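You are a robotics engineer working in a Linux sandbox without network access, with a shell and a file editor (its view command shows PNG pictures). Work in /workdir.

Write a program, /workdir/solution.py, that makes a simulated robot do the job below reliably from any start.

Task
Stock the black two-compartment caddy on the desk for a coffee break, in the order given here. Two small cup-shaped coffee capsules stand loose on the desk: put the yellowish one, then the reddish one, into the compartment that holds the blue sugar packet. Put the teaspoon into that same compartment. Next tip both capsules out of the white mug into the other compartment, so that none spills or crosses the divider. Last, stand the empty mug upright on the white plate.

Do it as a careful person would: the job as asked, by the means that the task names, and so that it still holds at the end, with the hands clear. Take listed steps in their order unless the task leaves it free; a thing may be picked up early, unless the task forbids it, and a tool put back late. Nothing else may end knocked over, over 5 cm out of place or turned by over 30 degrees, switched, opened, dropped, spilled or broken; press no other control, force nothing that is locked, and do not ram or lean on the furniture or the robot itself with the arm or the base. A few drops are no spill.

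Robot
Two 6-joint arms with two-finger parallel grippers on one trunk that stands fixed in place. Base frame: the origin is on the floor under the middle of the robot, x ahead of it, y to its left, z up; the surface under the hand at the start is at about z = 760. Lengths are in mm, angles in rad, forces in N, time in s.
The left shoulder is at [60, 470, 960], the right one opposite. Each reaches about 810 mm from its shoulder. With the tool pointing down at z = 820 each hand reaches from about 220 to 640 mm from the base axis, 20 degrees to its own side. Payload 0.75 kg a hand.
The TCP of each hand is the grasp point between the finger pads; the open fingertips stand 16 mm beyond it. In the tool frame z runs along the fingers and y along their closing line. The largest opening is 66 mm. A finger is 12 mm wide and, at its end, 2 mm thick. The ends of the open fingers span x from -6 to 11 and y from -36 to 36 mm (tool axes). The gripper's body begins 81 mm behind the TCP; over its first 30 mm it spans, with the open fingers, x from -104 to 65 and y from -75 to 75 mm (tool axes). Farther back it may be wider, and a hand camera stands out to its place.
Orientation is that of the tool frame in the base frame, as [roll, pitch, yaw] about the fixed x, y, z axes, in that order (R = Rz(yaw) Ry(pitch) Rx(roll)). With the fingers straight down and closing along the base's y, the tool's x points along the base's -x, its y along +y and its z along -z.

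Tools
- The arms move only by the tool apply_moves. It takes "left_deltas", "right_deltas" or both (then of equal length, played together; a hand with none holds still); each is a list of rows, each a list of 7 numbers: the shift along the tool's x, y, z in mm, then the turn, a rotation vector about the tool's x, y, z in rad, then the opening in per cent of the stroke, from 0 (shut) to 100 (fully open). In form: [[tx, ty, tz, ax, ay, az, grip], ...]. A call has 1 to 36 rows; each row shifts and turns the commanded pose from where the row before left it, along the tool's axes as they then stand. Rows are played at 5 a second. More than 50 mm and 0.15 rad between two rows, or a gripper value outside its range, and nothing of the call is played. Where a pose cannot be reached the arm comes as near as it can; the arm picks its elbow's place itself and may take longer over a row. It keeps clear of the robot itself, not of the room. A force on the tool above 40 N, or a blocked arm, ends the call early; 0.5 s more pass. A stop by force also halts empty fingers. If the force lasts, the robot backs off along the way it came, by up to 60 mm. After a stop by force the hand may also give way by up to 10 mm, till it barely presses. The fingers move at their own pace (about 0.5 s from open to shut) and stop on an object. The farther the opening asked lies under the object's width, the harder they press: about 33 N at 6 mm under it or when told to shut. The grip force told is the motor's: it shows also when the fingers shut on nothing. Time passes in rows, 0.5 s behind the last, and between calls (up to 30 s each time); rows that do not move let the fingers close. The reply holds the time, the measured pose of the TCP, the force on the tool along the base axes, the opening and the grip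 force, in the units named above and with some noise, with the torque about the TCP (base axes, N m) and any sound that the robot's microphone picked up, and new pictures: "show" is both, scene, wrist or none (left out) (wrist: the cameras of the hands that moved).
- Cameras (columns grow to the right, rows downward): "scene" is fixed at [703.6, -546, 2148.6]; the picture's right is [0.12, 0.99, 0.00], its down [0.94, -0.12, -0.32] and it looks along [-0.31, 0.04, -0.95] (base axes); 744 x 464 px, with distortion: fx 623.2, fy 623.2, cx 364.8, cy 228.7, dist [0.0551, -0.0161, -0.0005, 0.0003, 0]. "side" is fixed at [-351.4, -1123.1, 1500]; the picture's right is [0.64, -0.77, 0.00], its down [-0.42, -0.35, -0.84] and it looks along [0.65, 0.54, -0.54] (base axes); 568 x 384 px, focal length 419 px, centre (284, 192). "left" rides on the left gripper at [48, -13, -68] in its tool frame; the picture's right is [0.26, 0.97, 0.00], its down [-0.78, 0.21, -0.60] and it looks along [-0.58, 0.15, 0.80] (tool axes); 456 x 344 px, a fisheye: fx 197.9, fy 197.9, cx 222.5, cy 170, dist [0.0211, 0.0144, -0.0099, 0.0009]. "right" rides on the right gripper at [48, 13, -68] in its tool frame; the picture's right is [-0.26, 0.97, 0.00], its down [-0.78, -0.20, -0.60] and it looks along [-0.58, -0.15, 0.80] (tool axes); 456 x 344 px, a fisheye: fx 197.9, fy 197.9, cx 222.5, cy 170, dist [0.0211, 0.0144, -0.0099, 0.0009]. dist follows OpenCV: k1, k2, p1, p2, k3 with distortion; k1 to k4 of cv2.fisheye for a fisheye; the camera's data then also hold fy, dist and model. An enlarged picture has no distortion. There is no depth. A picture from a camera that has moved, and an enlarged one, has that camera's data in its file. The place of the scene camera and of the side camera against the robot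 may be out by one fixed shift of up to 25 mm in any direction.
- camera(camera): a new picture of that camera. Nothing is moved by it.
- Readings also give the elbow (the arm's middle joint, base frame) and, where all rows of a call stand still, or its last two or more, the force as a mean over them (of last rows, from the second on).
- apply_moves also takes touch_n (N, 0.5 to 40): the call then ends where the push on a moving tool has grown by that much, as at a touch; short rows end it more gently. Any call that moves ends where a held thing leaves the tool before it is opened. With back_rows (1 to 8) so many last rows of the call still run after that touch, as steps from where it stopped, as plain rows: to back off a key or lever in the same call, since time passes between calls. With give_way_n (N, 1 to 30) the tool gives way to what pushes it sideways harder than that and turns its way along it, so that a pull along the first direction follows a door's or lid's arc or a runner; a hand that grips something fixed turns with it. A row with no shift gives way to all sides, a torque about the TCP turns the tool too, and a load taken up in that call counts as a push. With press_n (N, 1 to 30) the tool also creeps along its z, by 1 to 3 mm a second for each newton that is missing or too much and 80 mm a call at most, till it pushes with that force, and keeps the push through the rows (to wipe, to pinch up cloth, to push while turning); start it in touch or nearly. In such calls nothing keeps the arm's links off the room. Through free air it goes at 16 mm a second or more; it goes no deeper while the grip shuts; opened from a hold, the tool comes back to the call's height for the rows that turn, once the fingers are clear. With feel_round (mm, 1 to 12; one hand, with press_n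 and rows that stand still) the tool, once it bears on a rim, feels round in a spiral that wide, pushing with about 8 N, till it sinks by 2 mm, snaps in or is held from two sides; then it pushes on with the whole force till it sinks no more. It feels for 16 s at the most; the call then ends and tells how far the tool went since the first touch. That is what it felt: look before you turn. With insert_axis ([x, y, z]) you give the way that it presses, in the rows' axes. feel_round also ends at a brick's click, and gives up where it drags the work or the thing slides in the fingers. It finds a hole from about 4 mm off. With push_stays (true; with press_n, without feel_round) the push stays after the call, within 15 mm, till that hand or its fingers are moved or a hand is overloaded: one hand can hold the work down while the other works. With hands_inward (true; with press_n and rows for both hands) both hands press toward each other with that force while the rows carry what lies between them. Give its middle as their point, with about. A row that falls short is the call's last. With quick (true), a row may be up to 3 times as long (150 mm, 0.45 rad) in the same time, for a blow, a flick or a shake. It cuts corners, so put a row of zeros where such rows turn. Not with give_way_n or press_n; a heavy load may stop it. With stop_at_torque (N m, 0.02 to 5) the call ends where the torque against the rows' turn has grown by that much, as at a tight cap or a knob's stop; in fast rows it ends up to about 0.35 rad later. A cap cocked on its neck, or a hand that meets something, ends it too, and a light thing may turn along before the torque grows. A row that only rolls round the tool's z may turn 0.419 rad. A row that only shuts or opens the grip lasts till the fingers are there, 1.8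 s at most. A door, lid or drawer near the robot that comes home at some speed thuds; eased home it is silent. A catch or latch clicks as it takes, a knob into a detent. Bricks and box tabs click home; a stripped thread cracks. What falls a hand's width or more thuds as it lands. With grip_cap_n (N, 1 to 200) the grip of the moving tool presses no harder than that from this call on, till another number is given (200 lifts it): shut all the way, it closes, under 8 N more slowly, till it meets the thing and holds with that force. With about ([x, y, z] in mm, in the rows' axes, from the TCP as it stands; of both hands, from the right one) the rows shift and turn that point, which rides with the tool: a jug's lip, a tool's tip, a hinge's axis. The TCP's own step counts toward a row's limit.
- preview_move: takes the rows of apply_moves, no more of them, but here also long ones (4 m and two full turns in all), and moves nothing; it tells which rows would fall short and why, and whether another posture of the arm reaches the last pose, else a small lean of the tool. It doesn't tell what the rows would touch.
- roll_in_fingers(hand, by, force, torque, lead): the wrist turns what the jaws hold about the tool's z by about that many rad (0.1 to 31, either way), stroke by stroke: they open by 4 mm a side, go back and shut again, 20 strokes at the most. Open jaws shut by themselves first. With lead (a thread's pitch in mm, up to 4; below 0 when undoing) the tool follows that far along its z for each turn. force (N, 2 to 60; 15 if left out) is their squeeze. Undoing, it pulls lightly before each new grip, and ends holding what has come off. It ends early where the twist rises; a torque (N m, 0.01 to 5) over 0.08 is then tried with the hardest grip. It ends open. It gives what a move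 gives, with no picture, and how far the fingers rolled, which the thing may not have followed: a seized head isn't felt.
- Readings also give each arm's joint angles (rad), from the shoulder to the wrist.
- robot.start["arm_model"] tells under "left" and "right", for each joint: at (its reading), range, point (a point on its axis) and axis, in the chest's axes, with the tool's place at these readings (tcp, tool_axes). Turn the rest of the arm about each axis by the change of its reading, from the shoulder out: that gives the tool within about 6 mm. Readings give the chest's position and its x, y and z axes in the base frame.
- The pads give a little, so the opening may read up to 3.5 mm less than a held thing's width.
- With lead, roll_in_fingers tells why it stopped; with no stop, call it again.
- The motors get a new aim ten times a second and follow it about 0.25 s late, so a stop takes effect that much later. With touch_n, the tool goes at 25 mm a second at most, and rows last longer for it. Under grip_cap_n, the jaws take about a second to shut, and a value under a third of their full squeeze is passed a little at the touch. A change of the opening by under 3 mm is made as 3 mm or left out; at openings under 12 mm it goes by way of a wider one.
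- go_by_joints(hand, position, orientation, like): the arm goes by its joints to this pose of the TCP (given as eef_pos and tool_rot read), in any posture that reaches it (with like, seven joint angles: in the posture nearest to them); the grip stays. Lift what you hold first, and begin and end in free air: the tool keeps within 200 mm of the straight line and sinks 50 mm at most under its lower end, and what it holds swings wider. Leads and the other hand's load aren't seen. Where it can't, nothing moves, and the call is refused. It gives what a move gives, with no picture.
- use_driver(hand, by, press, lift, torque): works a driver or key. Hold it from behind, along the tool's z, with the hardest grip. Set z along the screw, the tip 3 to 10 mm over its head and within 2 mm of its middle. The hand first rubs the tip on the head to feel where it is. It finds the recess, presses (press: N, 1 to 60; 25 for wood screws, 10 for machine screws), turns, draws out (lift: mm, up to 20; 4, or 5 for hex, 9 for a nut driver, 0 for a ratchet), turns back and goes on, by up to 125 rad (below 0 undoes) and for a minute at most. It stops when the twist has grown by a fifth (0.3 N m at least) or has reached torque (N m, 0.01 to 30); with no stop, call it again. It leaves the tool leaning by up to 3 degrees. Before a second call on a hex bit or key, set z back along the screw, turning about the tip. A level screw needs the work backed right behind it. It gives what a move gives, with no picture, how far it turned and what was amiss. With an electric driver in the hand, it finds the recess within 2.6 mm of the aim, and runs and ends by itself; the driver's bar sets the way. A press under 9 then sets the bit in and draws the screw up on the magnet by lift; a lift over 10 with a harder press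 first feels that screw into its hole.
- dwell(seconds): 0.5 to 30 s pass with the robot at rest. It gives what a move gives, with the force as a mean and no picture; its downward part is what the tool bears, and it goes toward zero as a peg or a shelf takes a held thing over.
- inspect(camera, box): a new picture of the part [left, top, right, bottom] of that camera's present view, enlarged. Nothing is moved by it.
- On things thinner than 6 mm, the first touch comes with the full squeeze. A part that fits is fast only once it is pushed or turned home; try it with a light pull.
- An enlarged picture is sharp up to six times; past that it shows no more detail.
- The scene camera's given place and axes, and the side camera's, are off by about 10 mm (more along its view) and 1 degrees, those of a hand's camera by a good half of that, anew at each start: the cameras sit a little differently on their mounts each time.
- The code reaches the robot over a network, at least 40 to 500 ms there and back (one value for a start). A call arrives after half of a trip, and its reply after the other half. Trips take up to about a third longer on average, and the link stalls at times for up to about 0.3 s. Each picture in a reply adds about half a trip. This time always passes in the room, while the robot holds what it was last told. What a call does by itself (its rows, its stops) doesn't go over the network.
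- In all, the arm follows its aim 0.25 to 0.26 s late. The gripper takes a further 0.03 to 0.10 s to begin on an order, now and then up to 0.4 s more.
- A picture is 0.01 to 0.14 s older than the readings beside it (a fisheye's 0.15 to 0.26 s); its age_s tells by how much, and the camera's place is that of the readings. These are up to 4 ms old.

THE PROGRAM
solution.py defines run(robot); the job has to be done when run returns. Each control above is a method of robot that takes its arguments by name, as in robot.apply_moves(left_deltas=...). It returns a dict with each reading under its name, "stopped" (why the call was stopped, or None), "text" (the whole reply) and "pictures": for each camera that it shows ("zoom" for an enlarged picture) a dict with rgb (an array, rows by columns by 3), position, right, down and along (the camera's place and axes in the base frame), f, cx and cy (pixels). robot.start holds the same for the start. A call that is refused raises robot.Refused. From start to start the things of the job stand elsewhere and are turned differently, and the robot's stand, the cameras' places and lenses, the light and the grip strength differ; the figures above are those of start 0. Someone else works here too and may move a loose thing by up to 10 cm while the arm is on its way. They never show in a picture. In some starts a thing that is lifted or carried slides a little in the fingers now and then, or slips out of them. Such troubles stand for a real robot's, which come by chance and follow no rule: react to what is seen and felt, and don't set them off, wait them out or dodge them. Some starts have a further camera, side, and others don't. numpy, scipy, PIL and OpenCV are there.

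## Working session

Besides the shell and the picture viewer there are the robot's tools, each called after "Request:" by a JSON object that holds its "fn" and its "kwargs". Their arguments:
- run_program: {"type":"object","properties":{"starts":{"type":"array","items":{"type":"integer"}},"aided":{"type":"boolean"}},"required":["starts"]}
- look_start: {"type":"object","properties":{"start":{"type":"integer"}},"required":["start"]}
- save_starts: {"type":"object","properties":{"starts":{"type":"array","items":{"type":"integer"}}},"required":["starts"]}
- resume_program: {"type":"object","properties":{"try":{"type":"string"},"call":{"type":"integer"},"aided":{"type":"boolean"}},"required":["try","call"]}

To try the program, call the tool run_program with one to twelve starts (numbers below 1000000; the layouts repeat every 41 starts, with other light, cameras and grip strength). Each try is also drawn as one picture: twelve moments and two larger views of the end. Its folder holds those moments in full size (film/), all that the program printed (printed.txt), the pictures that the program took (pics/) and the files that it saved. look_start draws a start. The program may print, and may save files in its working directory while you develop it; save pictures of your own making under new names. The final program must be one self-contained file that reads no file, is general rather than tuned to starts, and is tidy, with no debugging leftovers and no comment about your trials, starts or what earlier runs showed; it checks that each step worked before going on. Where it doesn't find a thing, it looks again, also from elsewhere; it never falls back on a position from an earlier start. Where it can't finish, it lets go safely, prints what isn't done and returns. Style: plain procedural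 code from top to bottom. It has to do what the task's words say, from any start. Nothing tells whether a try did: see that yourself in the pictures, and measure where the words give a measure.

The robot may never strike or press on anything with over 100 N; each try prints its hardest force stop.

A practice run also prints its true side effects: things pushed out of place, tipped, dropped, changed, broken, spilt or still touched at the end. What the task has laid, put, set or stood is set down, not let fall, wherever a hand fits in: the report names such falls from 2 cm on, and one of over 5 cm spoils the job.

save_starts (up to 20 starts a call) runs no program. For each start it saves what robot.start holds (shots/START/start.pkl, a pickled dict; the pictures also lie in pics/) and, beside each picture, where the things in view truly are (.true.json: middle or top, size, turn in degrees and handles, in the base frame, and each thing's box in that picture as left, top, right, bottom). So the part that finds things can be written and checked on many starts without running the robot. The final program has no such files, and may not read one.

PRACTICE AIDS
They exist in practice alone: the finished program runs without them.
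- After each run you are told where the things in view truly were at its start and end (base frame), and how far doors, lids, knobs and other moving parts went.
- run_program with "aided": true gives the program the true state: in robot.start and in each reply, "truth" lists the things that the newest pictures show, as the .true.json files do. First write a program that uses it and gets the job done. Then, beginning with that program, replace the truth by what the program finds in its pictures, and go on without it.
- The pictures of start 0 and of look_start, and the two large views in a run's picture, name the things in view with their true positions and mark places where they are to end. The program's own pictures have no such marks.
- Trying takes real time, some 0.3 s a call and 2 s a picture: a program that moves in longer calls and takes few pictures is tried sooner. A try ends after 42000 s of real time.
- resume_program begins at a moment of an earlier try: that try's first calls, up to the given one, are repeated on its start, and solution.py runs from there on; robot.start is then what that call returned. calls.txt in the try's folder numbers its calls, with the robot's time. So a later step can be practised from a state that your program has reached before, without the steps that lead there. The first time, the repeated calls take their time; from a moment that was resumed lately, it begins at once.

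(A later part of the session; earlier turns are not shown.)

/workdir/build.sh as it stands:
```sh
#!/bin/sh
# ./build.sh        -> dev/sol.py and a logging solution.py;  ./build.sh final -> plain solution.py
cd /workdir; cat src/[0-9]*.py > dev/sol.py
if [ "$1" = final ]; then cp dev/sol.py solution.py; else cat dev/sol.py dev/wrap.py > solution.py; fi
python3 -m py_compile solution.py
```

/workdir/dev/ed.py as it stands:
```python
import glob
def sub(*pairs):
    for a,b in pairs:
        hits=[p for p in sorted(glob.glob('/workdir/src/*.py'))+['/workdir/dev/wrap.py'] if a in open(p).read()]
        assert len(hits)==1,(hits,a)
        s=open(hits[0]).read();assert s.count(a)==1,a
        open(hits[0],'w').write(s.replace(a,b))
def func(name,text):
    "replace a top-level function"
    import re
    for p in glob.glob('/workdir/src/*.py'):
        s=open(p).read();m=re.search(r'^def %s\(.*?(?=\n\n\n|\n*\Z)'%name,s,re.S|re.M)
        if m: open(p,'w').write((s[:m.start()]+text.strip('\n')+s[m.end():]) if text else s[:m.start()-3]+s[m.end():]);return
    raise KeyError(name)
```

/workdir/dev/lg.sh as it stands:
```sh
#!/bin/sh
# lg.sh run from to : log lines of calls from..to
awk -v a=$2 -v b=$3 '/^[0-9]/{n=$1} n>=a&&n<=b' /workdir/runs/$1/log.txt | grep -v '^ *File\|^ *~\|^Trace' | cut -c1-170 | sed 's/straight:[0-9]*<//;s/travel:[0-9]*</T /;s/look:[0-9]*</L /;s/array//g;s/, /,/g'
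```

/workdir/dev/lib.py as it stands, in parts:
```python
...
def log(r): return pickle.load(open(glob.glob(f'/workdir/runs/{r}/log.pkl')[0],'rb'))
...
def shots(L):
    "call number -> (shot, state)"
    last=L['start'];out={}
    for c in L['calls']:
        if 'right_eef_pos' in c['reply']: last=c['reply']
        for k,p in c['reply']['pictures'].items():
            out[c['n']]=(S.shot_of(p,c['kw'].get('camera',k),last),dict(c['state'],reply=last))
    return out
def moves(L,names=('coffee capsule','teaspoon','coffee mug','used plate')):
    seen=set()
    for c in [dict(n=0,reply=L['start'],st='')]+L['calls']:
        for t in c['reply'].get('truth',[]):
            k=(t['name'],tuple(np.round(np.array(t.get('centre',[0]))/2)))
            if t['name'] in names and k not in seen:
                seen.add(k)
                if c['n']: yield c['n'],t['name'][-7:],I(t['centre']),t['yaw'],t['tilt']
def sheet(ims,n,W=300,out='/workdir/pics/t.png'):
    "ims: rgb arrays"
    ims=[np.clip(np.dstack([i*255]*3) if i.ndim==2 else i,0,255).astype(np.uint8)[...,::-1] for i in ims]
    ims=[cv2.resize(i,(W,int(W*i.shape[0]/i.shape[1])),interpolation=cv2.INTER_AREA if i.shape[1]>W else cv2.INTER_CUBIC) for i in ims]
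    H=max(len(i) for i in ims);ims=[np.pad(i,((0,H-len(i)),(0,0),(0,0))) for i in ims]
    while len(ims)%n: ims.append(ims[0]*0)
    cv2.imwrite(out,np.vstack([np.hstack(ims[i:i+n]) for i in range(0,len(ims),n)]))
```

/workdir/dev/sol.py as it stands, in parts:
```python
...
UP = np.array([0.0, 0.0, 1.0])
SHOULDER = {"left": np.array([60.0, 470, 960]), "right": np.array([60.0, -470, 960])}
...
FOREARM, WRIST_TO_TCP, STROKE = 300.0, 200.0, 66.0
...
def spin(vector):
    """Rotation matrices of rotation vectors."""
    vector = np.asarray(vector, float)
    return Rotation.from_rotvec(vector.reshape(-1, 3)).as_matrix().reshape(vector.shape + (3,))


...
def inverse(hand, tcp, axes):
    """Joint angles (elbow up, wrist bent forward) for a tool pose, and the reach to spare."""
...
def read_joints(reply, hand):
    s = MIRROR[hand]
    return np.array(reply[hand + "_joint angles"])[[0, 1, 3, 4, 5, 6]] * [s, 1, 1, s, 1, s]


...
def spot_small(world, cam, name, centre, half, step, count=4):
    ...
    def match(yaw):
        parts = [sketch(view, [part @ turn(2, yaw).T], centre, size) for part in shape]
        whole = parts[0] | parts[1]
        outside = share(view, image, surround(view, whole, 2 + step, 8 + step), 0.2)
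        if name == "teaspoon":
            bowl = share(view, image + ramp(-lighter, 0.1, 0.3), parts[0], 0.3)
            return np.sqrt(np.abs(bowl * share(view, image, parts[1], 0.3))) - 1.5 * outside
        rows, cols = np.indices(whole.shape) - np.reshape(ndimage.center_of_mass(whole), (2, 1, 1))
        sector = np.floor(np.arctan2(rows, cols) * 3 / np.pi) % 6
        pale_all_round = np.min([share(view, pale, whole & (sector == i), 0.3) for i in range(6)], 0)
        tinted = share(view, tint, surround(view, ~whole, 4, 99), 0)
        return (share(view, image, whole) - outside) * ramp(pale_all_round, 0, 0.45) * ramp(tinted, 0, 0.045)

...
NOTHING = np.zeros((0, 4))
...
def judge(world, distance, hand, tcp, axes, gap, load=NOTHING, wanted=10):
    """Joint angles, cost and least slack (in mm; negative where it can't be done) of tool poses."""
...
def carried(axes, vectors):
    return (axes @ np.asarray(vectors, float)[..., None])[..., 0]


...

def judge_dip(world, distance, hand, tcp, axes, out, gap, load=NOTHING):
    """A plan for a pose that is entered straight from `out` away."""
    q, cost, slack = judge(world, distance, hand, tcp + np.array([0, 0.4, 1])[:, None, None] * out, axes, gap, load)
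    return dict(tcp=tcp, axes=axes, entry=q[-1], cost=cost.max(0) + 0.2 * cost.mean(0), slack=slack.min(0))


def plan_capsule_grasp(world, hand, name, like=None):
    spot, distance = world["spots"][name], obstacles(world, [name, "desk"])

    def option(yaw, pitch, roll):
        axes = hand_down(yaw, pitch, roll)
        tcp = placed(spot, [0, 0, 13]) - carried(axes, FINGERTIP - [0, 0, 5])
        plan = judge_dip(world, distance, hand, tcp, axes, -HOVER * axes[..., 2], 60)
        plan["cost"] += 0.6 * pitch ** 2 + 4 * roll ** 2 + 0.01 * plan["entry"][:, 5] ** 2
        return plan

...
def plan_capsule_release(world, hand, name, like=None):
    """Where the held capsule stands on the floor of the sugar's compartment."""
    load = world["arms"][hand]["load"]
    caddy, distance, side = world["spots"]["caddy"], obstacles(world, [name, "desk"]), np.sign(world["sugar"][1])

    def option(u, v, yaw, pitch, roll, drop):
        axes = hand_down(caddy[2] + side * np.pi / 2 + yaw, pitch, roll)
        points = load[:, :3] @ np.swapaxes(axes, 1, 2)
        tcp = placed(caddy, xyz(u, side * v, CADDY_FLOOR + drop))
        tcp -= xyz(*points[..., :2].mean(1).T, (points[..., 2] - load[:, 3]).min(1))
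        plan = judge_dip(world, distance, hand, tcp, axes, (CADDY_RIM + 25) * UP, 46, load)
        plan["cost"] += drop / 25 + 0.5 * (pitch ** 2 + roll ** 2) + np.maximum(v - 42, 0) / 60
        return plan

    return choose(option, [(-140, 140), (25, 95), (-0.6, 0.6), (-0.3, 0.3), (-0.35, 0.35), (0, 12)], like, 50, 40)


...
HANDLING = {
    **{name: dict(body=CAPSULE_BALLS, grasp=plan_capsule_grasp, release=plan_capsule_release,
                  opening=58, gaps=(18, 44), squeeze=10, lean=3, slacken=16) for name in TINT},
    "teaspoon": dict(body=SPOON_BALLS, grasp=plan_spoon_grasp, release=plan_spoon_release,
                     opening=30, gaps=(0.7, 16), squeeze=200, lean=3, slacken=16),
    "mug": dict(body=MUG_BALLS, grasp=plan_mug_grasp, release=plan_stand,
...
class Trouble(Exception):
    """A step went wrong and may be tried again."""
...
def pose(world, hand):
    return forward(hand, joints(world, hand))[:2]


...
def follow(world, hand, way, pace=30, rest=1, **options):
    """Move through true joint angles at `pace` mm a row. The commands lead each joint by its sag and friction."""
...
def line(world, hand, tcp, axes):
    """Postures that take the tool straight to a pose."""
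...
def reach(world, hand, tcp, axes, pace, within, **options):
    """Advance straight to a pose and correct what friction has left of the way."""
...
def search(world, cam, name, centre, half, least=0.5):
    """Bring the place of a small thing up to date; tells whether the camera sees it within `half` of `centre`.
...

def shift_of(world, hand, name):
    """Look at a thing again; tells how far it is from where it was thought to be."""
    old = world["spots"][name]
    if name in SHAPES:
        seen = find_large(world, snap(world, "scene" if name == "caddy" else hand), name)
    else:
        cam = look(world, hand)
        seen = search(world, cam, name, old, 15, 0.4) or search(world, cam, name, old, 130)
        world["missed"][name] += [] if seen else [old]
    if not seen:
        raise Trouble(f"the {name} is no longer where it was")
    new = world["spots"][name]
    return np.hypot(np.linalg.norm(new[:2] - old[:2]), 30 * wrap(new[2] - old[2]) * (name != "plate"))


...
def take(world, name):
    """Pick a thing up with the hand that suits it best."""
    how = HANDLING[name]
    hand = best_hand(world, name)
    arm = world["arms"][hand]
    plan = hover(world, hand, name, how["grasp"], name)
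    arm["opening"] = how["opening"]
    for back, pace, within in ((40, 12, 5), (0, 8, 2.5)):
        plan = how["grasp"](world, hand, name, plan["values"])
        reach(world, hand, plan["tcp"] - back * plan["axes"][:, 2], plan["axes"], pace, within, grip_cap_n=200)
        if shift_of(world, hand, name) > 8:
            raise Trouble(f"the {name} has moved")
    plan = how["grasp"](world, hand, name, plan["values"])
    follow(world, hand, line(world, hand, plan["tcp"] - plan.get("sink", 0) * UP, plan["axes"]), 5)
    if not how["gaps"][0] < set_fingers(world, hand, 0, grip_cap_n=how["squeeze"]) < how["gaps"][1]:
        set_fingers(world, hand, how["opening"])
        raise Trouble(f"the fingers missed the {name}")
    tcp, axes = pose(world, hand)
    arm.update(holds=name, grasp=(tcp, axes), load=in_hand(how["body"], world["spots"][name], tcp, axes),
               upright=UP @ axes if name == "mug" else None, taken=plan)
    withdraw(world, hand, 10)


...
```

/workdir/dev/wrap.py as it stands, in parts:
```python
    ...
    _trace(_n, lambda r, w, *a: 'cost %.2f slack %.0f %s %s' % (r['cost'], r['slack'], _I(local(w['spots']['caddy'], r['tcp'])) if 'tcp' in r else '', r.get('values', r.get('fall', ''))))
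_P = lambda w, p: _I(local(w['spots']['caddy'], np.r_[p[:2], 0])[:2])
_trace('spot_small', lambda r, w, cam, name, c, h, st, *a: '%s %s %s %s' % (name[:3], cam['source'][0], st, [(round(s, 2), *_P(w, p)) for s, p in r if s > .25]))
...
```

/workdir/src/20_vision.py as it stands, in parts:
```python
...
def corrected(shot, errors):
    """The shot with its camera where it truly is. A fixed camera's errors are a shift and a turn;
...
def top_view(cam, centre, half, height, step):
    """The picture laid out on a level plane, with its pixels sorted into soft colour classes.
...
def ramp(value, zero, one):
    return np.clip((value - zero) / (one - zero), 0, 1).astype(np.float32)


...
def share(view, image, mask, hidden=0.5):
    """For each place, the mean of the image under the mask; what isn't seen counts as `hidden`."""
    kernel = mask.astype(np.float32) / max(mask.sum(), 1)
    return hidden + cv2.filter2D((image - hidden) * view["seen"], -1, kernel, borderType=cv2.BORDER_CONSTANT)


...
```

Request:
{"fn": "run_program", "kwargs": {"starts": [45,50], "aided": true}}

```text
start 45: the program ran to its end; ended at 188 s after 99 calls; force stops 0; side effects: none; picture: runs/013_start45/film.png
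truly, at the start (base frame, mm): coffee capsule middle [644.0, -616.0, 773.0], turned -134.0 degrees; caddy top [564.0, -701.0, 764.0], turned 132.0 degrees; coffee capsule middle [731.0, -597.0, 773.0], turned -153.0 degrees; teaspoon middle [671.0, -370.0, 767.0], turned 41.0 degrees; coffee mug middle [251.0, -770.0, 807.0], turned 132.0 degrees; caddy top [477.0, -780.0, 764.0], turned 132.0 degrees; coffee capsule middle [275.0, -796.0, 780.0], turned 132.0 degrees; coffee capsule middle [252.0, -771.0, 780.0], turned 132.0 degrees; used plate middle [177.0, -961.0, 770.0], turned 58.0 degrees
truly, at the end (base frame, mm): coffee capsule middle [494.0, -649.0, 777.0], turned 26.0 degrees; caddy top [564.0, -701.0, 764.0], turned 132.0 degrees; coffee capsule middle [731.0, -597.0, 773.0], turned -153.0 degrees; teaspoon middle [671.0, -370.0, 767.0], turned 41.0 degrees; coffee mug middle [251.0, -770.0, 807.0], turned 132.0 degrees; caddy top [477.0, -780.0, 764.0], turned 132.0 degrees; coffee capsule middle [275.0, -796.0, 780.0], turned 132.0 degrees; coffee capsule middle [252.0, -771.0, 780.0], turned 132.0 degrees; used plate middle [177.0, -961.0, 770.0], turned 58.0 degrees
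truly, parts that move: handwheel turns from 0 (shut) to 360 (open) degrees: -0 at the start, -0 to -0 on the way, -0 at the end; stitch selector turns from 0 (shut) to 70 (open) degrees: 0 at the start, 0 to 0 on the way, 0 at the end; winder spindle turns from 0 (shut) to 360 (open) degrees: 0 at the start, 0 to 0 on the way, 0 at the end; sewing speed dial turns from 0 (shut) to 70 (open) degrees: 0 at the start, 0 to 0 on the way, 0 at the end; letter scale tare button slides from 0 (shut) to 2 (open) mm: -0 at the start, -0 to -0 on the way, -0 at the end; charger contact 2 slides from 0 (shut) to 4 (open) mm: -0 at the start, -0 to -0 on the way, -0 at the end; charger contact 3 slides from 0 (shut) to 4 (open) mm: -0 at the start, -0 to -0 on the way, -0 at the end; charger contact 4 slides from 0 (shut) to 4 (open) mm: -0 at the start, -0 to -0 on the way, -0 at the end
Not done, because the red capsule is no longer where it was: put the red capsule beside the sugar; put the teaspoon beside the sugar; tip the mug out into the other compartment; stand the mug on the plate; make sure of both capsules in the other compartment

start 50: the program ran to its end; ended at 298 s after 133 calls; force stops 0; side effects: none; picture: runs/013_start50/film.png
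truly, at the start (base frame, mm): coffee capsule middle [298.0, 114.0, 773.0], turned 124.0 degrees; caddy top [406.0, -77.0, 764.0], turned -179.0 degrees; coffee capsule middle [407.0, 222.0, 773.0], turned 74.0 degrees; teaspoon middle [289.0, 220.0, 767.0], turned -71.0 degrees; coffee mug middle [253.0, -358.0, 807.0], turned -179.0 degrees; caddy top [408.0, -194.0, 764.0], turned -179.0 degrees; coffee capsule middle [288.0, -357.0, 780.0], turned -179.0 degrees; coffee capsule middle [254.0, -358.0, 780.0], turned -179.0 degrees; used plate middle [412.0, -455.0, 770.0], turned -179.0 degrees; sewing start key middle [548.0, 387.0, 950.0], slid to -0.0 (shut 0.0, open 3.0); presser foot lever middle [591.0, 435.0, 965.0], turned to 0.1 degrees (shut 0.0, open 50.0); needle bar middle [579.0, 388.0, 898.0], slid to 0.3 (shut 0.0, open 22.0); bobbin cover middle [537.0, 387.0, 830.0], slid to 0.0 (shut 0.0, open 28.0); wound bobbin middle [548.0, 387.0, 822.0], turned -179.0 degrees; presser foot middle [588.0, 388.0, 848.0], slid to -0.0 (shut 0.0, open 6.0)
truly, at the end (base frame, mm): coffee capsule middle [326.0, -85.0, 777.0], turned 112.0 degrees; caddy top [406.0, -74.0, 764.0], turned -180.0 degrees; coffee capsule middle [391.0, -86.0, 777.0], turned -129.0 degrees; teaspoon middle [341.0, -52.0, 771.0], turned -177.0 degrees; coffee mug middle [399.0, -451.0, 814.0], turned -178.0 degrees; caddy top [406.0, -191.0, 764.0], turned -180.0 degrees; coffee capsule middle [339.0, -226.0, 777.0], turned -68.0 degrees; coffee capsule middle [453.0, -182.0, 777.0], turned -101.0 degrees; used plate middle [413.0, -455.0, 770.0], turned -179.0 degrees; sewing start key middle [548.0, 387.0, 950.0], slid to -0.0 (shut 0.0, open 3.0); presser foot lever middle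 [591.0, 435.0, 965.0], turned to 0.1 degrees (shut 0.0, open 50.0); needle bar middle [579.0, 388.0, 898.0], slid to 0.3 (shut 0.0, open 22.0); bobbin cover middle [537.0, 387.0, 830.0], slid to 0.0 (shut 0.0, open 28.0); blunt pencil middle [293.0, 768.0, 763.0], turned -180.0 degrees; felt patch middle [506.0, 547.0, 761.0], turned -99.0 degrees; ink pad middle [339.0, -836.0, 766.0], turned -89.0 degrees
truly, parts that move: sewing start key slides from 0 (shut) to 3 (open) mm: -0 at the start, -0 to -0 on the way, -0 at the end; presser foot lever turns from 0 (shut) to 50 (open) degrees: 0.1 at the start, 0.1 to 0.1 on the way, 0.1 at the end; needle bar slides from 0 (shut) to 22 (open) mm: 0.3 at the start, 0.3 to 0.3 on the way, 0.3 at the end; bobbin cover slides from 0 (shut) to 28 (open) mm: 0 at the start, 0 to 0 on the way, 0 at the end; presser foot slides from 0 (shut) to 6 (open) mm: -0 at the start, -0 to -0 on the way, -0 at the end; charger contact 1 slides from 0 (shut) to 4 (open) mm: -0 at the start, -0 to -0 on the way, -0 at the end; charger contact 2 slides from 0 (shut) to 4 (open) mm: -0 at the start, -0 to -0 on the way, -0 at the end; charger contact 3 slides from 0 (shut) to 4 (open) mm: -0 at the start, -0 to -0 on the way, -0 at the end
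```

```bash
cd /workdir; dev/lg.sh 013_start45 0 62 | grep -v 'calibrate<\|<calib' | sed 's/travel</T /;s/shift_of</S /'; cd dev; python3 -c "
from lib import *
print(list(moves(log('013_start45'))));print(list(moves(log('013_start50'))))" | sed 's/, /,/g'
```

```text
1 survey<get_bearings
    find_large ('scene','caddy',True,0.97,[0,0],-49)
    find_large ('scene','plate',True,1.0,[-58,-407],0)
    find_large ('scene','mug',True,0.91,[-136,-225],132)
    calibrate [(([ 1.07,-0.02,-0.4 ,-3.74, 1.27, 2.63]),([ 6.15, 8.39,-5.98]),([0.2 ,0.59,0.  ])),0.93,1.0,1.0,0.88,0.93,0.97,1.0,0.64]
17 T park r t40 rows30 at[-395,-386,381] gap66.0/0N F[2,-1,-8]
18 survey<overview
    find_large ('scene','caddy',True,0.96,[0,0],-49)
    find_large ('scene','plate',True,1.0,[-64,-401],-4)
    find_large ('scene','mug',True,0.94,[-139,-222],132)
    spot_small yel s 2.5 [(0.97,-12,173),(0.49,90,-673),(0.47,134,-671),(0.44,676,-146)]
19 sharpen<search
    spot_small yel s 1.0 [(0.99,-10,176)]
20 T hover r t48 rows31 at[-57,211,77] gap66.0/0N F[-23,0,3]
21 S hover
    spot_small yel r 2.5 []
    spot_small yel r 2.5 []
    TROUBLE the yellow capsule is no longer where it was
22 T park r t56 rows32 at[-395,-387,379] gap66.0/0N F[0,-1,8]
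23 survey<overview
    find_large ('scene','caddy',True,0.97,[0,0],-49)
    find_large ('scene','plate',True,1.0,[-64,-401],-4)
    find_large ('scene','mug',True,0.94,[-139,-222],132)
    spot_small yel s 2.5 [(0.95,-72,176),(0.49,90,-673),(0.47,134,-671),(0.44,96,-445)]
24 sharpen<search
    spot_small yel s 1.0 [(0.99,-73,177)]
25 T hover r t63 rows26 at[-85,196,97] gap66.0/0N F[-24,4,0]
26 S hover
    spot_small yel r 2.5 [(0.86,-73,177)]
    spot_small yel r 1.0 [(0.89,-72,176)]
27 reach<take r t65 rows5 at[-77,184,65] gap58.1/0N F[6,0,6]
28 S take
    spot_small yel r 2.5 [(0.83,-72,176)]
    spot_small yel r 1.0 [(0.87,-72,176)]
29 reach<take r t68 rows7 at[-73,176,24] gap58.1/0N F[6,0,5]
30 S take
    spot_small yel r 2.5 [(0.82,-74,174)]
    spot_small yel r 1.0 [(0.84,-73,176)]
31 take<stock r t69 rows2 at[-76,172,22] gap57.9/0N F[-24,4,4]
32 set_fingers<take r t72 rows4 at[-76,172,21] gap30.8/8N F[-24,3,3]
33 set_fingers<take r t74 rows4 at[-76,172,21] gap30.8/8N F[-22,4,3]
34 withdraw<take r t76 rows10 at[-85,196,92] gap30.8/8N F[2,-2,-8]
35 T hover r t83 rows27 at[-82,52,176] gap30.8/8N F[21,-6,3]
36 S hover
    find_large ('scene','caddy',True,0.99,[0,0],-49)
37 reach<set_down r t86 rows9 at[-82,53,58] gap30.8/9N F[4,-1,5]
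38 set_down<stock r t88 rows7 at[-83,52,27] gap30.8/9N F[-6,2,6]
39 set_fingers<set_down r t90 rows4 at[-84,52,24] gap46.6/0N F[-9,3,4]
40 withdraw<set_down r t93 rows12 at[-81,50,173] gap46.6/0N F[-2,0,-8]
41 stock
    spot_small yel r 2.5 [(0.77,-86,43)]
42 sharpen<search
    spot_small yel r 1.0 [(0.83,-87,46)]
43 T park r t99 rows22 at[-395,-386,384] gap65.8/0N F[-4,-9,11]
44 survey<overview
    find_large ('scene','caddy',True,0.97,[0,0],-49)
    find_large ('scene','plate',True,1.0,[-64,-401],-4)
    find_large ('scene','mug',True,0.94,[-139,-222],132)
    spot_small red s 2.5 [(0.97,33,250),(0.87,94,233),(0.48,182,-517),(0.46,363,-596)]
45 sharpen<search
    spot_small red s 1.0 [(0.98,32,254)]
46 sharpen<search
    spot_small red s 1.0 [(0.84,93,234)]
47 T hover r t107 rows28 at[-21,247,80] gap65.8/0N F[-18,2,5]
48 S hover
    spot_small red r 2.5 [(0.81,37,256)]
    spot_small red r 1.0 [(0.84,37,257)]
49 reach<take r t110 rows5 at[7,248,53] gap57.6/0N F[-23,2,4]
50 S take
    spot_small red r 2.5 [(0.67,33,257)]
    spot_small red r 1.0 [(0.64,33,257)]
51 reach<take r t112 rows6 at[28,256,22] gap57.6/0N F[-26,3,5]
52 S take
    spot_small red r 2.5 [(0.4,35,255)]
    spot_small red r 1.0 [(0.3,36,258)]
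    spot_small red r 2.5 [(0.38,35,255)]
    spot_small red r 1.0 [(0.3,36,258)]
    TROUBLE the red capsule is no longer where it was
53 withdraw<travel r t114 rows7 at[-19,247,77] gap57.6/0N F[22,-2,-7]
54 T park r t121 rows28 at[-397,-385,381] gap65.8/0N F[5,9,-9]
55 survey<overview
    find_large ('scene','caddy',True,0.97,[0,0],-49)
    find_large ('scene','plate',True,1.0,[-64,-401],-4)
    find_large ('scene','mug',True,0.94,[-139,-222],132)
    spot_small red s 2.5 [(0.97,33,250),(0.87,92,231),(0.48,182,-517),(0.47,365,-581)]
56 sharpen<search
    spot_small red s 1.0 [(0.98,32,254)]
57 sharpen<search
    spot_small red s 1.0 [(0.84,93,233)]
58 T hover r t130 rows30 at[29,236,79] gap65.8/0N F[-16,2,4]
59 S hover
    spot_small red r 2.5 []
    spot_small red r 2.5 [(0.58,35,254)]
    spot_small red r 1.0 [(0.88,34,256)]
60 T hover r t133 rows12 at[-11,240,79] gap65.8/0N F[6,0,4]
61 S hover
    spot_small red r 2.5 [(0.88,36,258)]
    spot_small red r 1.0 [(0.88,36,258)]
62 reach<take r t135 rows4 at[5,247,51] gap57.6/0N F[-22,2,3]
[(20,'capsule',[607,-573,773],-133.0,0),(21,'capsule',[604,-570,774],-133.0,0),(22,'capsule',[604,-569,773],-133.0,0),(32,'capsule',[603,-569,774],-132.0,0),(34,'capsule',[616,-546,845],-132.0,1),(35,'capsule',[500,-647,932],24.0,28),(37,'capsule',[500,-646,814],24.0,28),(38,'capsule',[497,-647,783],25.0,22),(39,'capsule',[494,-649,777],26.0,0)]
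[(44,'capsule',[292,117,774],124.0,0),(46,'capsule',[285,94,834],124.0,0),(47,'capsule',[326,-81,931],131.0,33),(49,'capsule',[332,-81,810],131.0,34),(50,'capsule',[330,-85,783],129.0,25),(51,'capsule',[327,-89,777],113.0,0),(70,'capsule',[405,221,774],75.0,0),(72,'capsule',[402,224,845],75.0,0),(73,'capsule',[386,-83,928],-134.0,24),(75,'capsule',[392,-82,818],-133.0,24),(76,'capsule',[391,-82,817],-133.0,24),(77,'capsule',[388,-85,788],-133.0,24),(78,'capsule',[392,-89,777],-128.0,0),(94,'easpoon',[297,239,836],-72.0,1),(95,'easpoon',[329,-54,929],-178.0,27),(97,'easpoon',[334,-57,826],-176.0,28),(98,'easpoon',[333,-55,821],-176.0,28),(99,'easpoon',[333,-54,795],-176.0,27),(100,'capsule',[326,-86,777],112.0,0),(100,'easpoon',[341,-53,771],-177.0,5),(102,'capsule',[326,-85,777],112.0,0),(102,'capsule',[391,-86,777],-129.0,0),(115,'fee mug',[253,-353,808],-178.0,0),(115,'capsule',[288,-352,781],-178.0,0),(115,'capsule',[254,-352,781],180.0,0),(117,'fee mug',[247,-360,875],-175.0,3),(117,'capsule',[282,-358,848],-174.0,3),(117,'capsule',[248,-360,848],-177.0,3),(118,'fee mug',[440,-215,947],-83.0,51),(118,'capsule',[453,-186,918],-84.0,52),(118,'capsule',[461,-215,929],-84.0,51),(120,'fee mug',[384,-215,1049],-102.0,131),(120,'capsule',[339,-226,777],-68.0,0),(120,'capsule',[453,-182,777],-101.0,102),(121,'fee mug',[438,-214,946],-83.0,51),(124,'fee mug',[396,-455,871],-178.0,1),(126,'fee mug',[398,-453,841],-178.0,2),(127,'fee mug',[399,-451,814],-178.0,0)]
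```

```bash
cd /workdir/dev; cat > f9.py <<'E'
from lib import *
# f9.py name run:call ...
ims=[];name=[n for n in S.SMALL if n.startswith(sys.argv[1])][0]
for a in sys.argv[2:]:
    r,n=a.split(':');s,w=shots(log(r))[int(n)];cam=S.corrected(s,w['errors'])
    v=S.top_view(cam,w['spots'][name],50 if name!='teaspoon' else 110,10,.5)
    ims+=[s['rgb'][:,56:-56] if s['rgb'].shape[0]==344 else s['rgb'],v['rgb']*(.6+.4*v['seen'][...,None]),255*np.dstack([v['unlike'],v['pale'],v['pale']]),.5+1.5*v['tint']]
sheet(ims,4,230)
E
OMP_NUM_THREADS=1 python3 f9.py red 013_start45:48 013_start45:50 013_start45:52
```

```text
(no output)
```

View /workdir/pics/t.png

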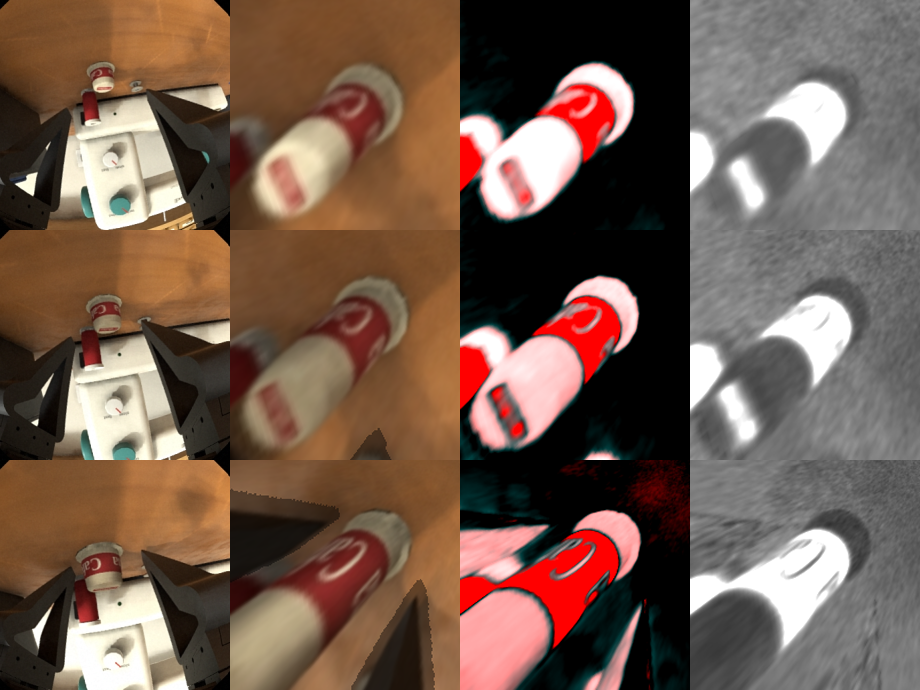

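```bash
cd /workdir/dev && python3 - <<'E'
from ed import *
sub(('''    for back, pace, within in ((40, 12, 5), (0, 8, 2.5)):
        plan = how["grasp"](world, hand, name, plan["values"])
        reach(world, hand, plan["tcp"] - back * plan["axes"][:, 2], plan["axes"], pace, within, grip_cap_n=200)
        if shift_of(world, hand, name) > 8:
            raise Trouble(f"the {name} has moved")
    plan = how["grasp"](world, hand, name, plan["values"])
    follow(world, hand, line(world, hand, plan["tcp"] - plan.get("sink", 0) * UP, plan["axes"]), 5)
''','''    plan = how["grasp"](world, hand, name, plan["values"])
    reach(world, hand, plan["tcp"] - 40 * plan["axes"][:, 2], plan["axes"], 12, 5, grip_cap_n=200)
    if shift_of(world, hand, name, 0.25) > 10:
        raise Trouble(f"the {name} has moved")
    plan = how["grasp"](world, hand, name, plan["values"])
    reach(world, hand, plan["tcp"], plan["axes"], 8, 3)
    if "sink" in plan:
        follow(world, hand, line(world, hand, pose(world, hand)[0] - plan["sink"] * UP, plan["axes"]), 5)
'''),
('def shift_of(world, hand, name):','def shift_of(world, hand, name, least=0.4):'),('old, 15, 0.4)','old, 15, least)'),
('''        return (share(view, image, whole) - outside) * ramp(pale_all_round, 0, 0.45) * ramp(tinted, 0, 0.045)''',
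 '''        steep = parts[0].sum() / whole.sum()        # from the side, the coloured band shows in place of the pale top
        return (share(view, image, whole) - outside) * ramp(pale_all_round, 0, 0.45 * steep) * ramp(tinted, 0, 0.045)'''),
('0.6 * pitch ** 2 + 4 * roll','0.6 * (pitch - 0.15) ** 2 + 4 * roll'),
('''    load = world["arms"][hand]["load"]
''','''    load, upright = world["arms"][hand]["load"], UP @ world["arms"][hand]["grasp"][1]
'''),
('drop / 25 + 0.5 * (pitch ** 2 + roll ** 2) +','drop / 25 + 1.5 * (1 - carried(axes, upright)[:, 2]) +'),
)
E
cat > lg.sh <<'E'
#!/bin/sh
# lg.sh run from to : log lines of calls from..to
awk -v a=$2 -v b=$3 '/^[0-9]/{n=$1} n>=a&&n<=b' /workdir/runs/$1/log.txt | grep -v '^ *File\|^ *~\|^Trace\|calibrate<\|<calib' | cut -c1-170 | sed 's/travel</T /;s/shift_of</S /;s/array//g;s/, /,/g;s/spot_small/ss/;s/find_large/fl/;s/  */ /g' | tr -d "'"
E
cd ..; ./build.sh; dev/lg.sh 013_start50 88 140
```

```text
88 S take
 ss tea l 2.5 [(0.78,-123,355)]
 ss tea l 1.0 [(0.83,-124,356)]
89 reach<take l t197 rows6 at[-128,371,19] gap30.0/0N F[-7,8,7]
90 S take
 ss tea l 2.5 [(0.72,-124,354)]
 ss tea l 1.0 [(0.8,-124,354)]
91 take<stock l t200 rows2 at[-127,367,18] gap30.0/0N F[-9,9,7]
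92 set_fingers<take l t202 rows4 at[-127,367,17] gap6.2/21N F[-10,10,6]
93 set_fingers<take l t204 rows4 at[-127,367,17] gap6.2/20N F[-9,10,5]
94 withdraw<take l t206 rows9 at[-119,386,87] gap6.2/21N F[-3,0,-11]
95 T hover l t212 rows20 at[-73,80,185] gap5.9/21N F[-15,34,-9]
96 S hover
 fl (scene,caddy,True,0.84,[0,0],0)
97 reach<set_down l t215 rows8 at[-69,78,82] gap5.9/21N F[2,-6,6]
98 reach<set_down l t216 rows2 at[-69,80,75] gap5.9/21N F[-3,6,3]
99 set_down<stock l t218 rows6 at[-70,80,50] gap5.9/21N F[6,-10,8]
100 set_fingers<set_down l t220 rows4 at[-70,80,50] gap21.1/0N F[-5,9,-1]
101 set_fingers<set_down l t222 rows4 at[-70,80,50] gap21.1/0N F[-5,10,-1]
102 withdraw<set_down l t225 rows11 at[-74,79,180] gap21.8/0N F[-15,34,-8]
103 stock
 ss tea l 2.5 [(0.63,-68,81),(0.44,-111,76),(0.35,-58,41)]
104 sharpen<search
 ss tea l 1.0 [(0.59,-67,80)]
105 sharpen<search
 ss tea l 1.0 [(0.35,-126,71)]
106 T park l t237 rows30 at[-122,685,385] gap65.9/0N F[-10,-5,-11]
107 survey<overview
 fl (scene,caddy,True,0.92,[0,0],0)
 fl (scene,plate,True,1.0,[2,-319],0)
 fl (scene,mug,True,0.97,[-140,-221],181)
 plan_pour cost 4.43 slack 13 [ 3.12 -0.1 -31.92 61.19 125. 162.88]
 plan_pour cost 4.90 slack 6 [ 3.08 0.4 -34.21 64.65 159.18 93.56]
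 plan_pour cost 19.52 slack -32 [ 3.52 -0.01 -62.71 25.14 220. 0. ]
 plan_pour cost 16.23 slack -19 [ 0.35 0.04 -129.88 57.58 197.21 115.41]
 plan_pour cost 4.44 slack 14 [ 3.11 -0.04 -31.48 61.41 125. 166.56]
 plan_pour cost 4.63 slack 12 [ 3.09 0.33 -27.59 63.15 125. 163.42]
108 T hover r t246 rows11 at[-141,-259,157] gap65.9/0N F[3,-1,8]
109 S hover
 fl (right,mug,True,0.98,[-136,-218],180)
110 reach<take r t248 rows4 at[-142,-255,122] gap40.2/0N F[2,0,7]
111 S take
 fl (right,mug,True,0.97,[-137,-219],179)
112 reach<take r t251 rows6 at[-141,-256,82] gap40.2/0N F[4,1,8]
113 S take
 fl (right,mug,True,0.91,[-137,-219],180)
114 take<tip_out r t253 rows2 at[-141,-256,83] gap40.2/0N F[13,6,-4]
115 set_fingers<take r t255 rows4 at[-141,-256,83] gap5.1/21N F[9,4,-1]
116 set_fingers<take r t256 rows4 at[-141,-256,83] gap5.1/21N F[9,4,0]
117 withdraw<take r t259 rows9 at[-144,-260,152] gap5.1/21N F[1,0,-14]
 plan_pour cost 4.41 slack 13 [ 3.12 -0.12 -33.95 60.91 125. 148.75]
118 T hover r t265 rows22 at[23,-57,234] gap5.1/21N F[-9,-12,-4]
119 S hover
 fl (scene,caddy,True,0.87,[0,0],0)
120 tip_out r t273 rows34 at[-72,-58,289] gap5.1/20N F[-5,-11,6] [heard: thud,thud]
121 withdraw<tip_out r t278 rows17 at[21,-58,233] gap5.1/21N F[-10,-14,-6]
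122 mug_is_empty<tip_out
 mug_is_empty True
123 stand_mug
 fl (scene,plate,True,1.0,[2,-319],0)
 plan_stand cost 0.03 slack 37 [-2,-356,90] [ 0. -0.01 -0.02]
124 T hover r t284 rows22 at[4,-355,148] gap5.1/22N F[18,0,-5]
125 S hover
 fl (right,plate,True,0.9,[8,-315],-1)
 plan_stand cost 0.03 slack 37 [5,-352,90] [ 0. -0.01 -0.02]
126 reach<set_down r t286 rows3 at[5,-354,119] gap5.1/21N F[2,-1,4]
127 set_down<stand_mug r t289 rows8 at[6,-352,91] gap5.1/21N F[4,-1,21]
128 set_fingers<set_down r t291 rows4 at[6,-352,85] gap30.0/0N F[2,-1,7]
129 withdraw<set_down r t293 rows6 at[2,-354,144] gap30.0/0N F[-1,0,-9]
130 stand_mug
 fl (right,plate,True,0.97,[7,-314],-1)
 fl (right,mug,True,1.0,[10,-310],-178)
131 T park r t297 rows11 at[-154,-486,382] gap65.9/0N F[0,0,-10]
132 survey<overview
 fl (scene,caddy,True,0.92,[0,0],0)
 fl (scene,plate,True,1.0,[1,-319],-1)
 fl (scene,mug,True,0.94,[5,-316],-165)
133 sharpen<count_tipped
 ss cap s 1.5 [(0.81,51,-49),(0.8,-80,52),(0.75,-15,51),(0.72,-69,-89)]
```

```bash
cd /workdir/dev; cat > f5.py <<'E'
from lib import *
for f in sorted(glob.glob('../runs/%s/log.pkl'%sys.argv[1])):
    r=f.split('/')[2];L=log(r)
    for h in S.SHOULDER:
        E=[]
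        for c in L['calls']:
            R=c['reply']
            if 'right_eef_pos' in R:
                q=S.read_joints(R,h);E.append([300*np.sin((q[2]-.196)/2),np.linalg.norm(R[h+'_wrist_force'])])
        E=np.array(E)
        if E[:,1].max()>10: print(r,h[0],[int(E[(E[:,0]>a)&(E[:,0]<a+20),1].max(initial=0)) for a in range(40,260,20)])
print([int(606-2*np.sqrt(303**2-(a+10)**2)) for a in range(40,260,20)])
E
OMP_NUM_THREADS=1 python3 f5.py '01[123]*'
```

```text
011_start2 r [0, 0, 0, 0, 28, 4, 17, 15, 16, 15, 17]
012_start45 r [0, 0, 30, 25, 25, 24, 19, 15, 16, 13, 10]
012_start50 l [0, 0, 0, 30, 28, 0, 23, 17, 0, 18, 0]
012_start50 r [0, 0, 0, 0, 6, 21, 20, 14, 17, 0, 16]
012_start55 r [0, 0, 23, 33, 27, 23, 20, 17, 17, 16, 11]
012_start61 r [34, 0, 0, 27, 32, 8, 19, 18, 16, 15, 15]
012_start72 r [0, 37, 0, 28, 23, 22, 23, 10, 17, 0, 0]
013_start45 r [0, 0, 0, 26, 23, 23, 10, 15, 17, 0, 0]
013_start50 l [38, 35, 13, 27, 0, 24, 17, 21, 18, 17, 0]
013_start50 r [0, 0, 0, 0, 27, 21, 21, 17, 18, 21, 16]
[8, 16, 27, 41, 58, 79, 104, 133, 169, 211, 263]
```

```bash
cd /workdir/dev && python3 - <<'E'
from ed import *
func('judge_dip','''
def judge_dip(world, distance, hand, tcp, axes, out, gap, load=NOTHING):
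    """A plan for a pose that is entered straight from `out` away. Where the arm would be stretched,
    the hand leans at the entry."""
    across, spare = np.cross(tcp - SHOULDER[hand], UP), inverse(hand, tcp + out, axes)[1]
    lean = across * (np.clip((35 - spare) / WRIST_TO_TCP, 0, 0.2) / np.linalg.norm(across, axis=1))[:, None]
    t = np.array([0, 0.4, 1])[:, None, None]
    q, cost, slack = judge(world, distance, hand, tcp + t * out, spin(t * lean) @ axes, gap, load)
    return dict(tcp=tcp, axes=axes, entry=q[-1], cost=cost.max(0) + 0.2 * cost.mean(0), slack=slack.min(0))
''')
sub(("""_P = lambda w, p:""","""for _h in HANDLING.values():
    for _k in ('grasp', 'release'): _h[_k] = globals()[_h[_k].__name__]
_P = lambda w, p:"""))
E
cat > summ.py <<'E'
from lib import *
import re
for f in sorted(glob.glob('../runs/%s*/log.txt'%sys.argv[1])):
    r=f.split('/')[2];n=0;T=[];sl=[];Fm=0;sc=[];ag=[]
    for l in open(f):
        if l[0].isdigit(): n=int(l.split()[0])
        if 'TROUBLE' in l: T.append('%d:%s'%(n,l.split('TROUBLE ')[1].strip().replace('the ','')[:48]))
        if 'Error' in l: T.append(l.strip())
        m=re.search(r'plan_(\w+) cost \S+ slack (\S+)',l)
        if m: last=(int(m[2]),m[1],n)
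        if 'travel<hover' in l: sl.append(last)
        m=re.search(r'F(\[.*?\])',l)
        if m: Fm=max(Fm,np.linalg.norm(eval(m[1])))
        m=re.search(r'find_large (\(.*\))',l)
        if m and len(eval(m[1]))>3: e=eval(m[1]);ag.append((e[3],e[0][0],e[1],n))
    print(r[4:],'F%d'%Fm,min(sl,default=0),min(ag,default=0),*T)
E
cd ..; ./build.sh
```

```text
(no output)
```

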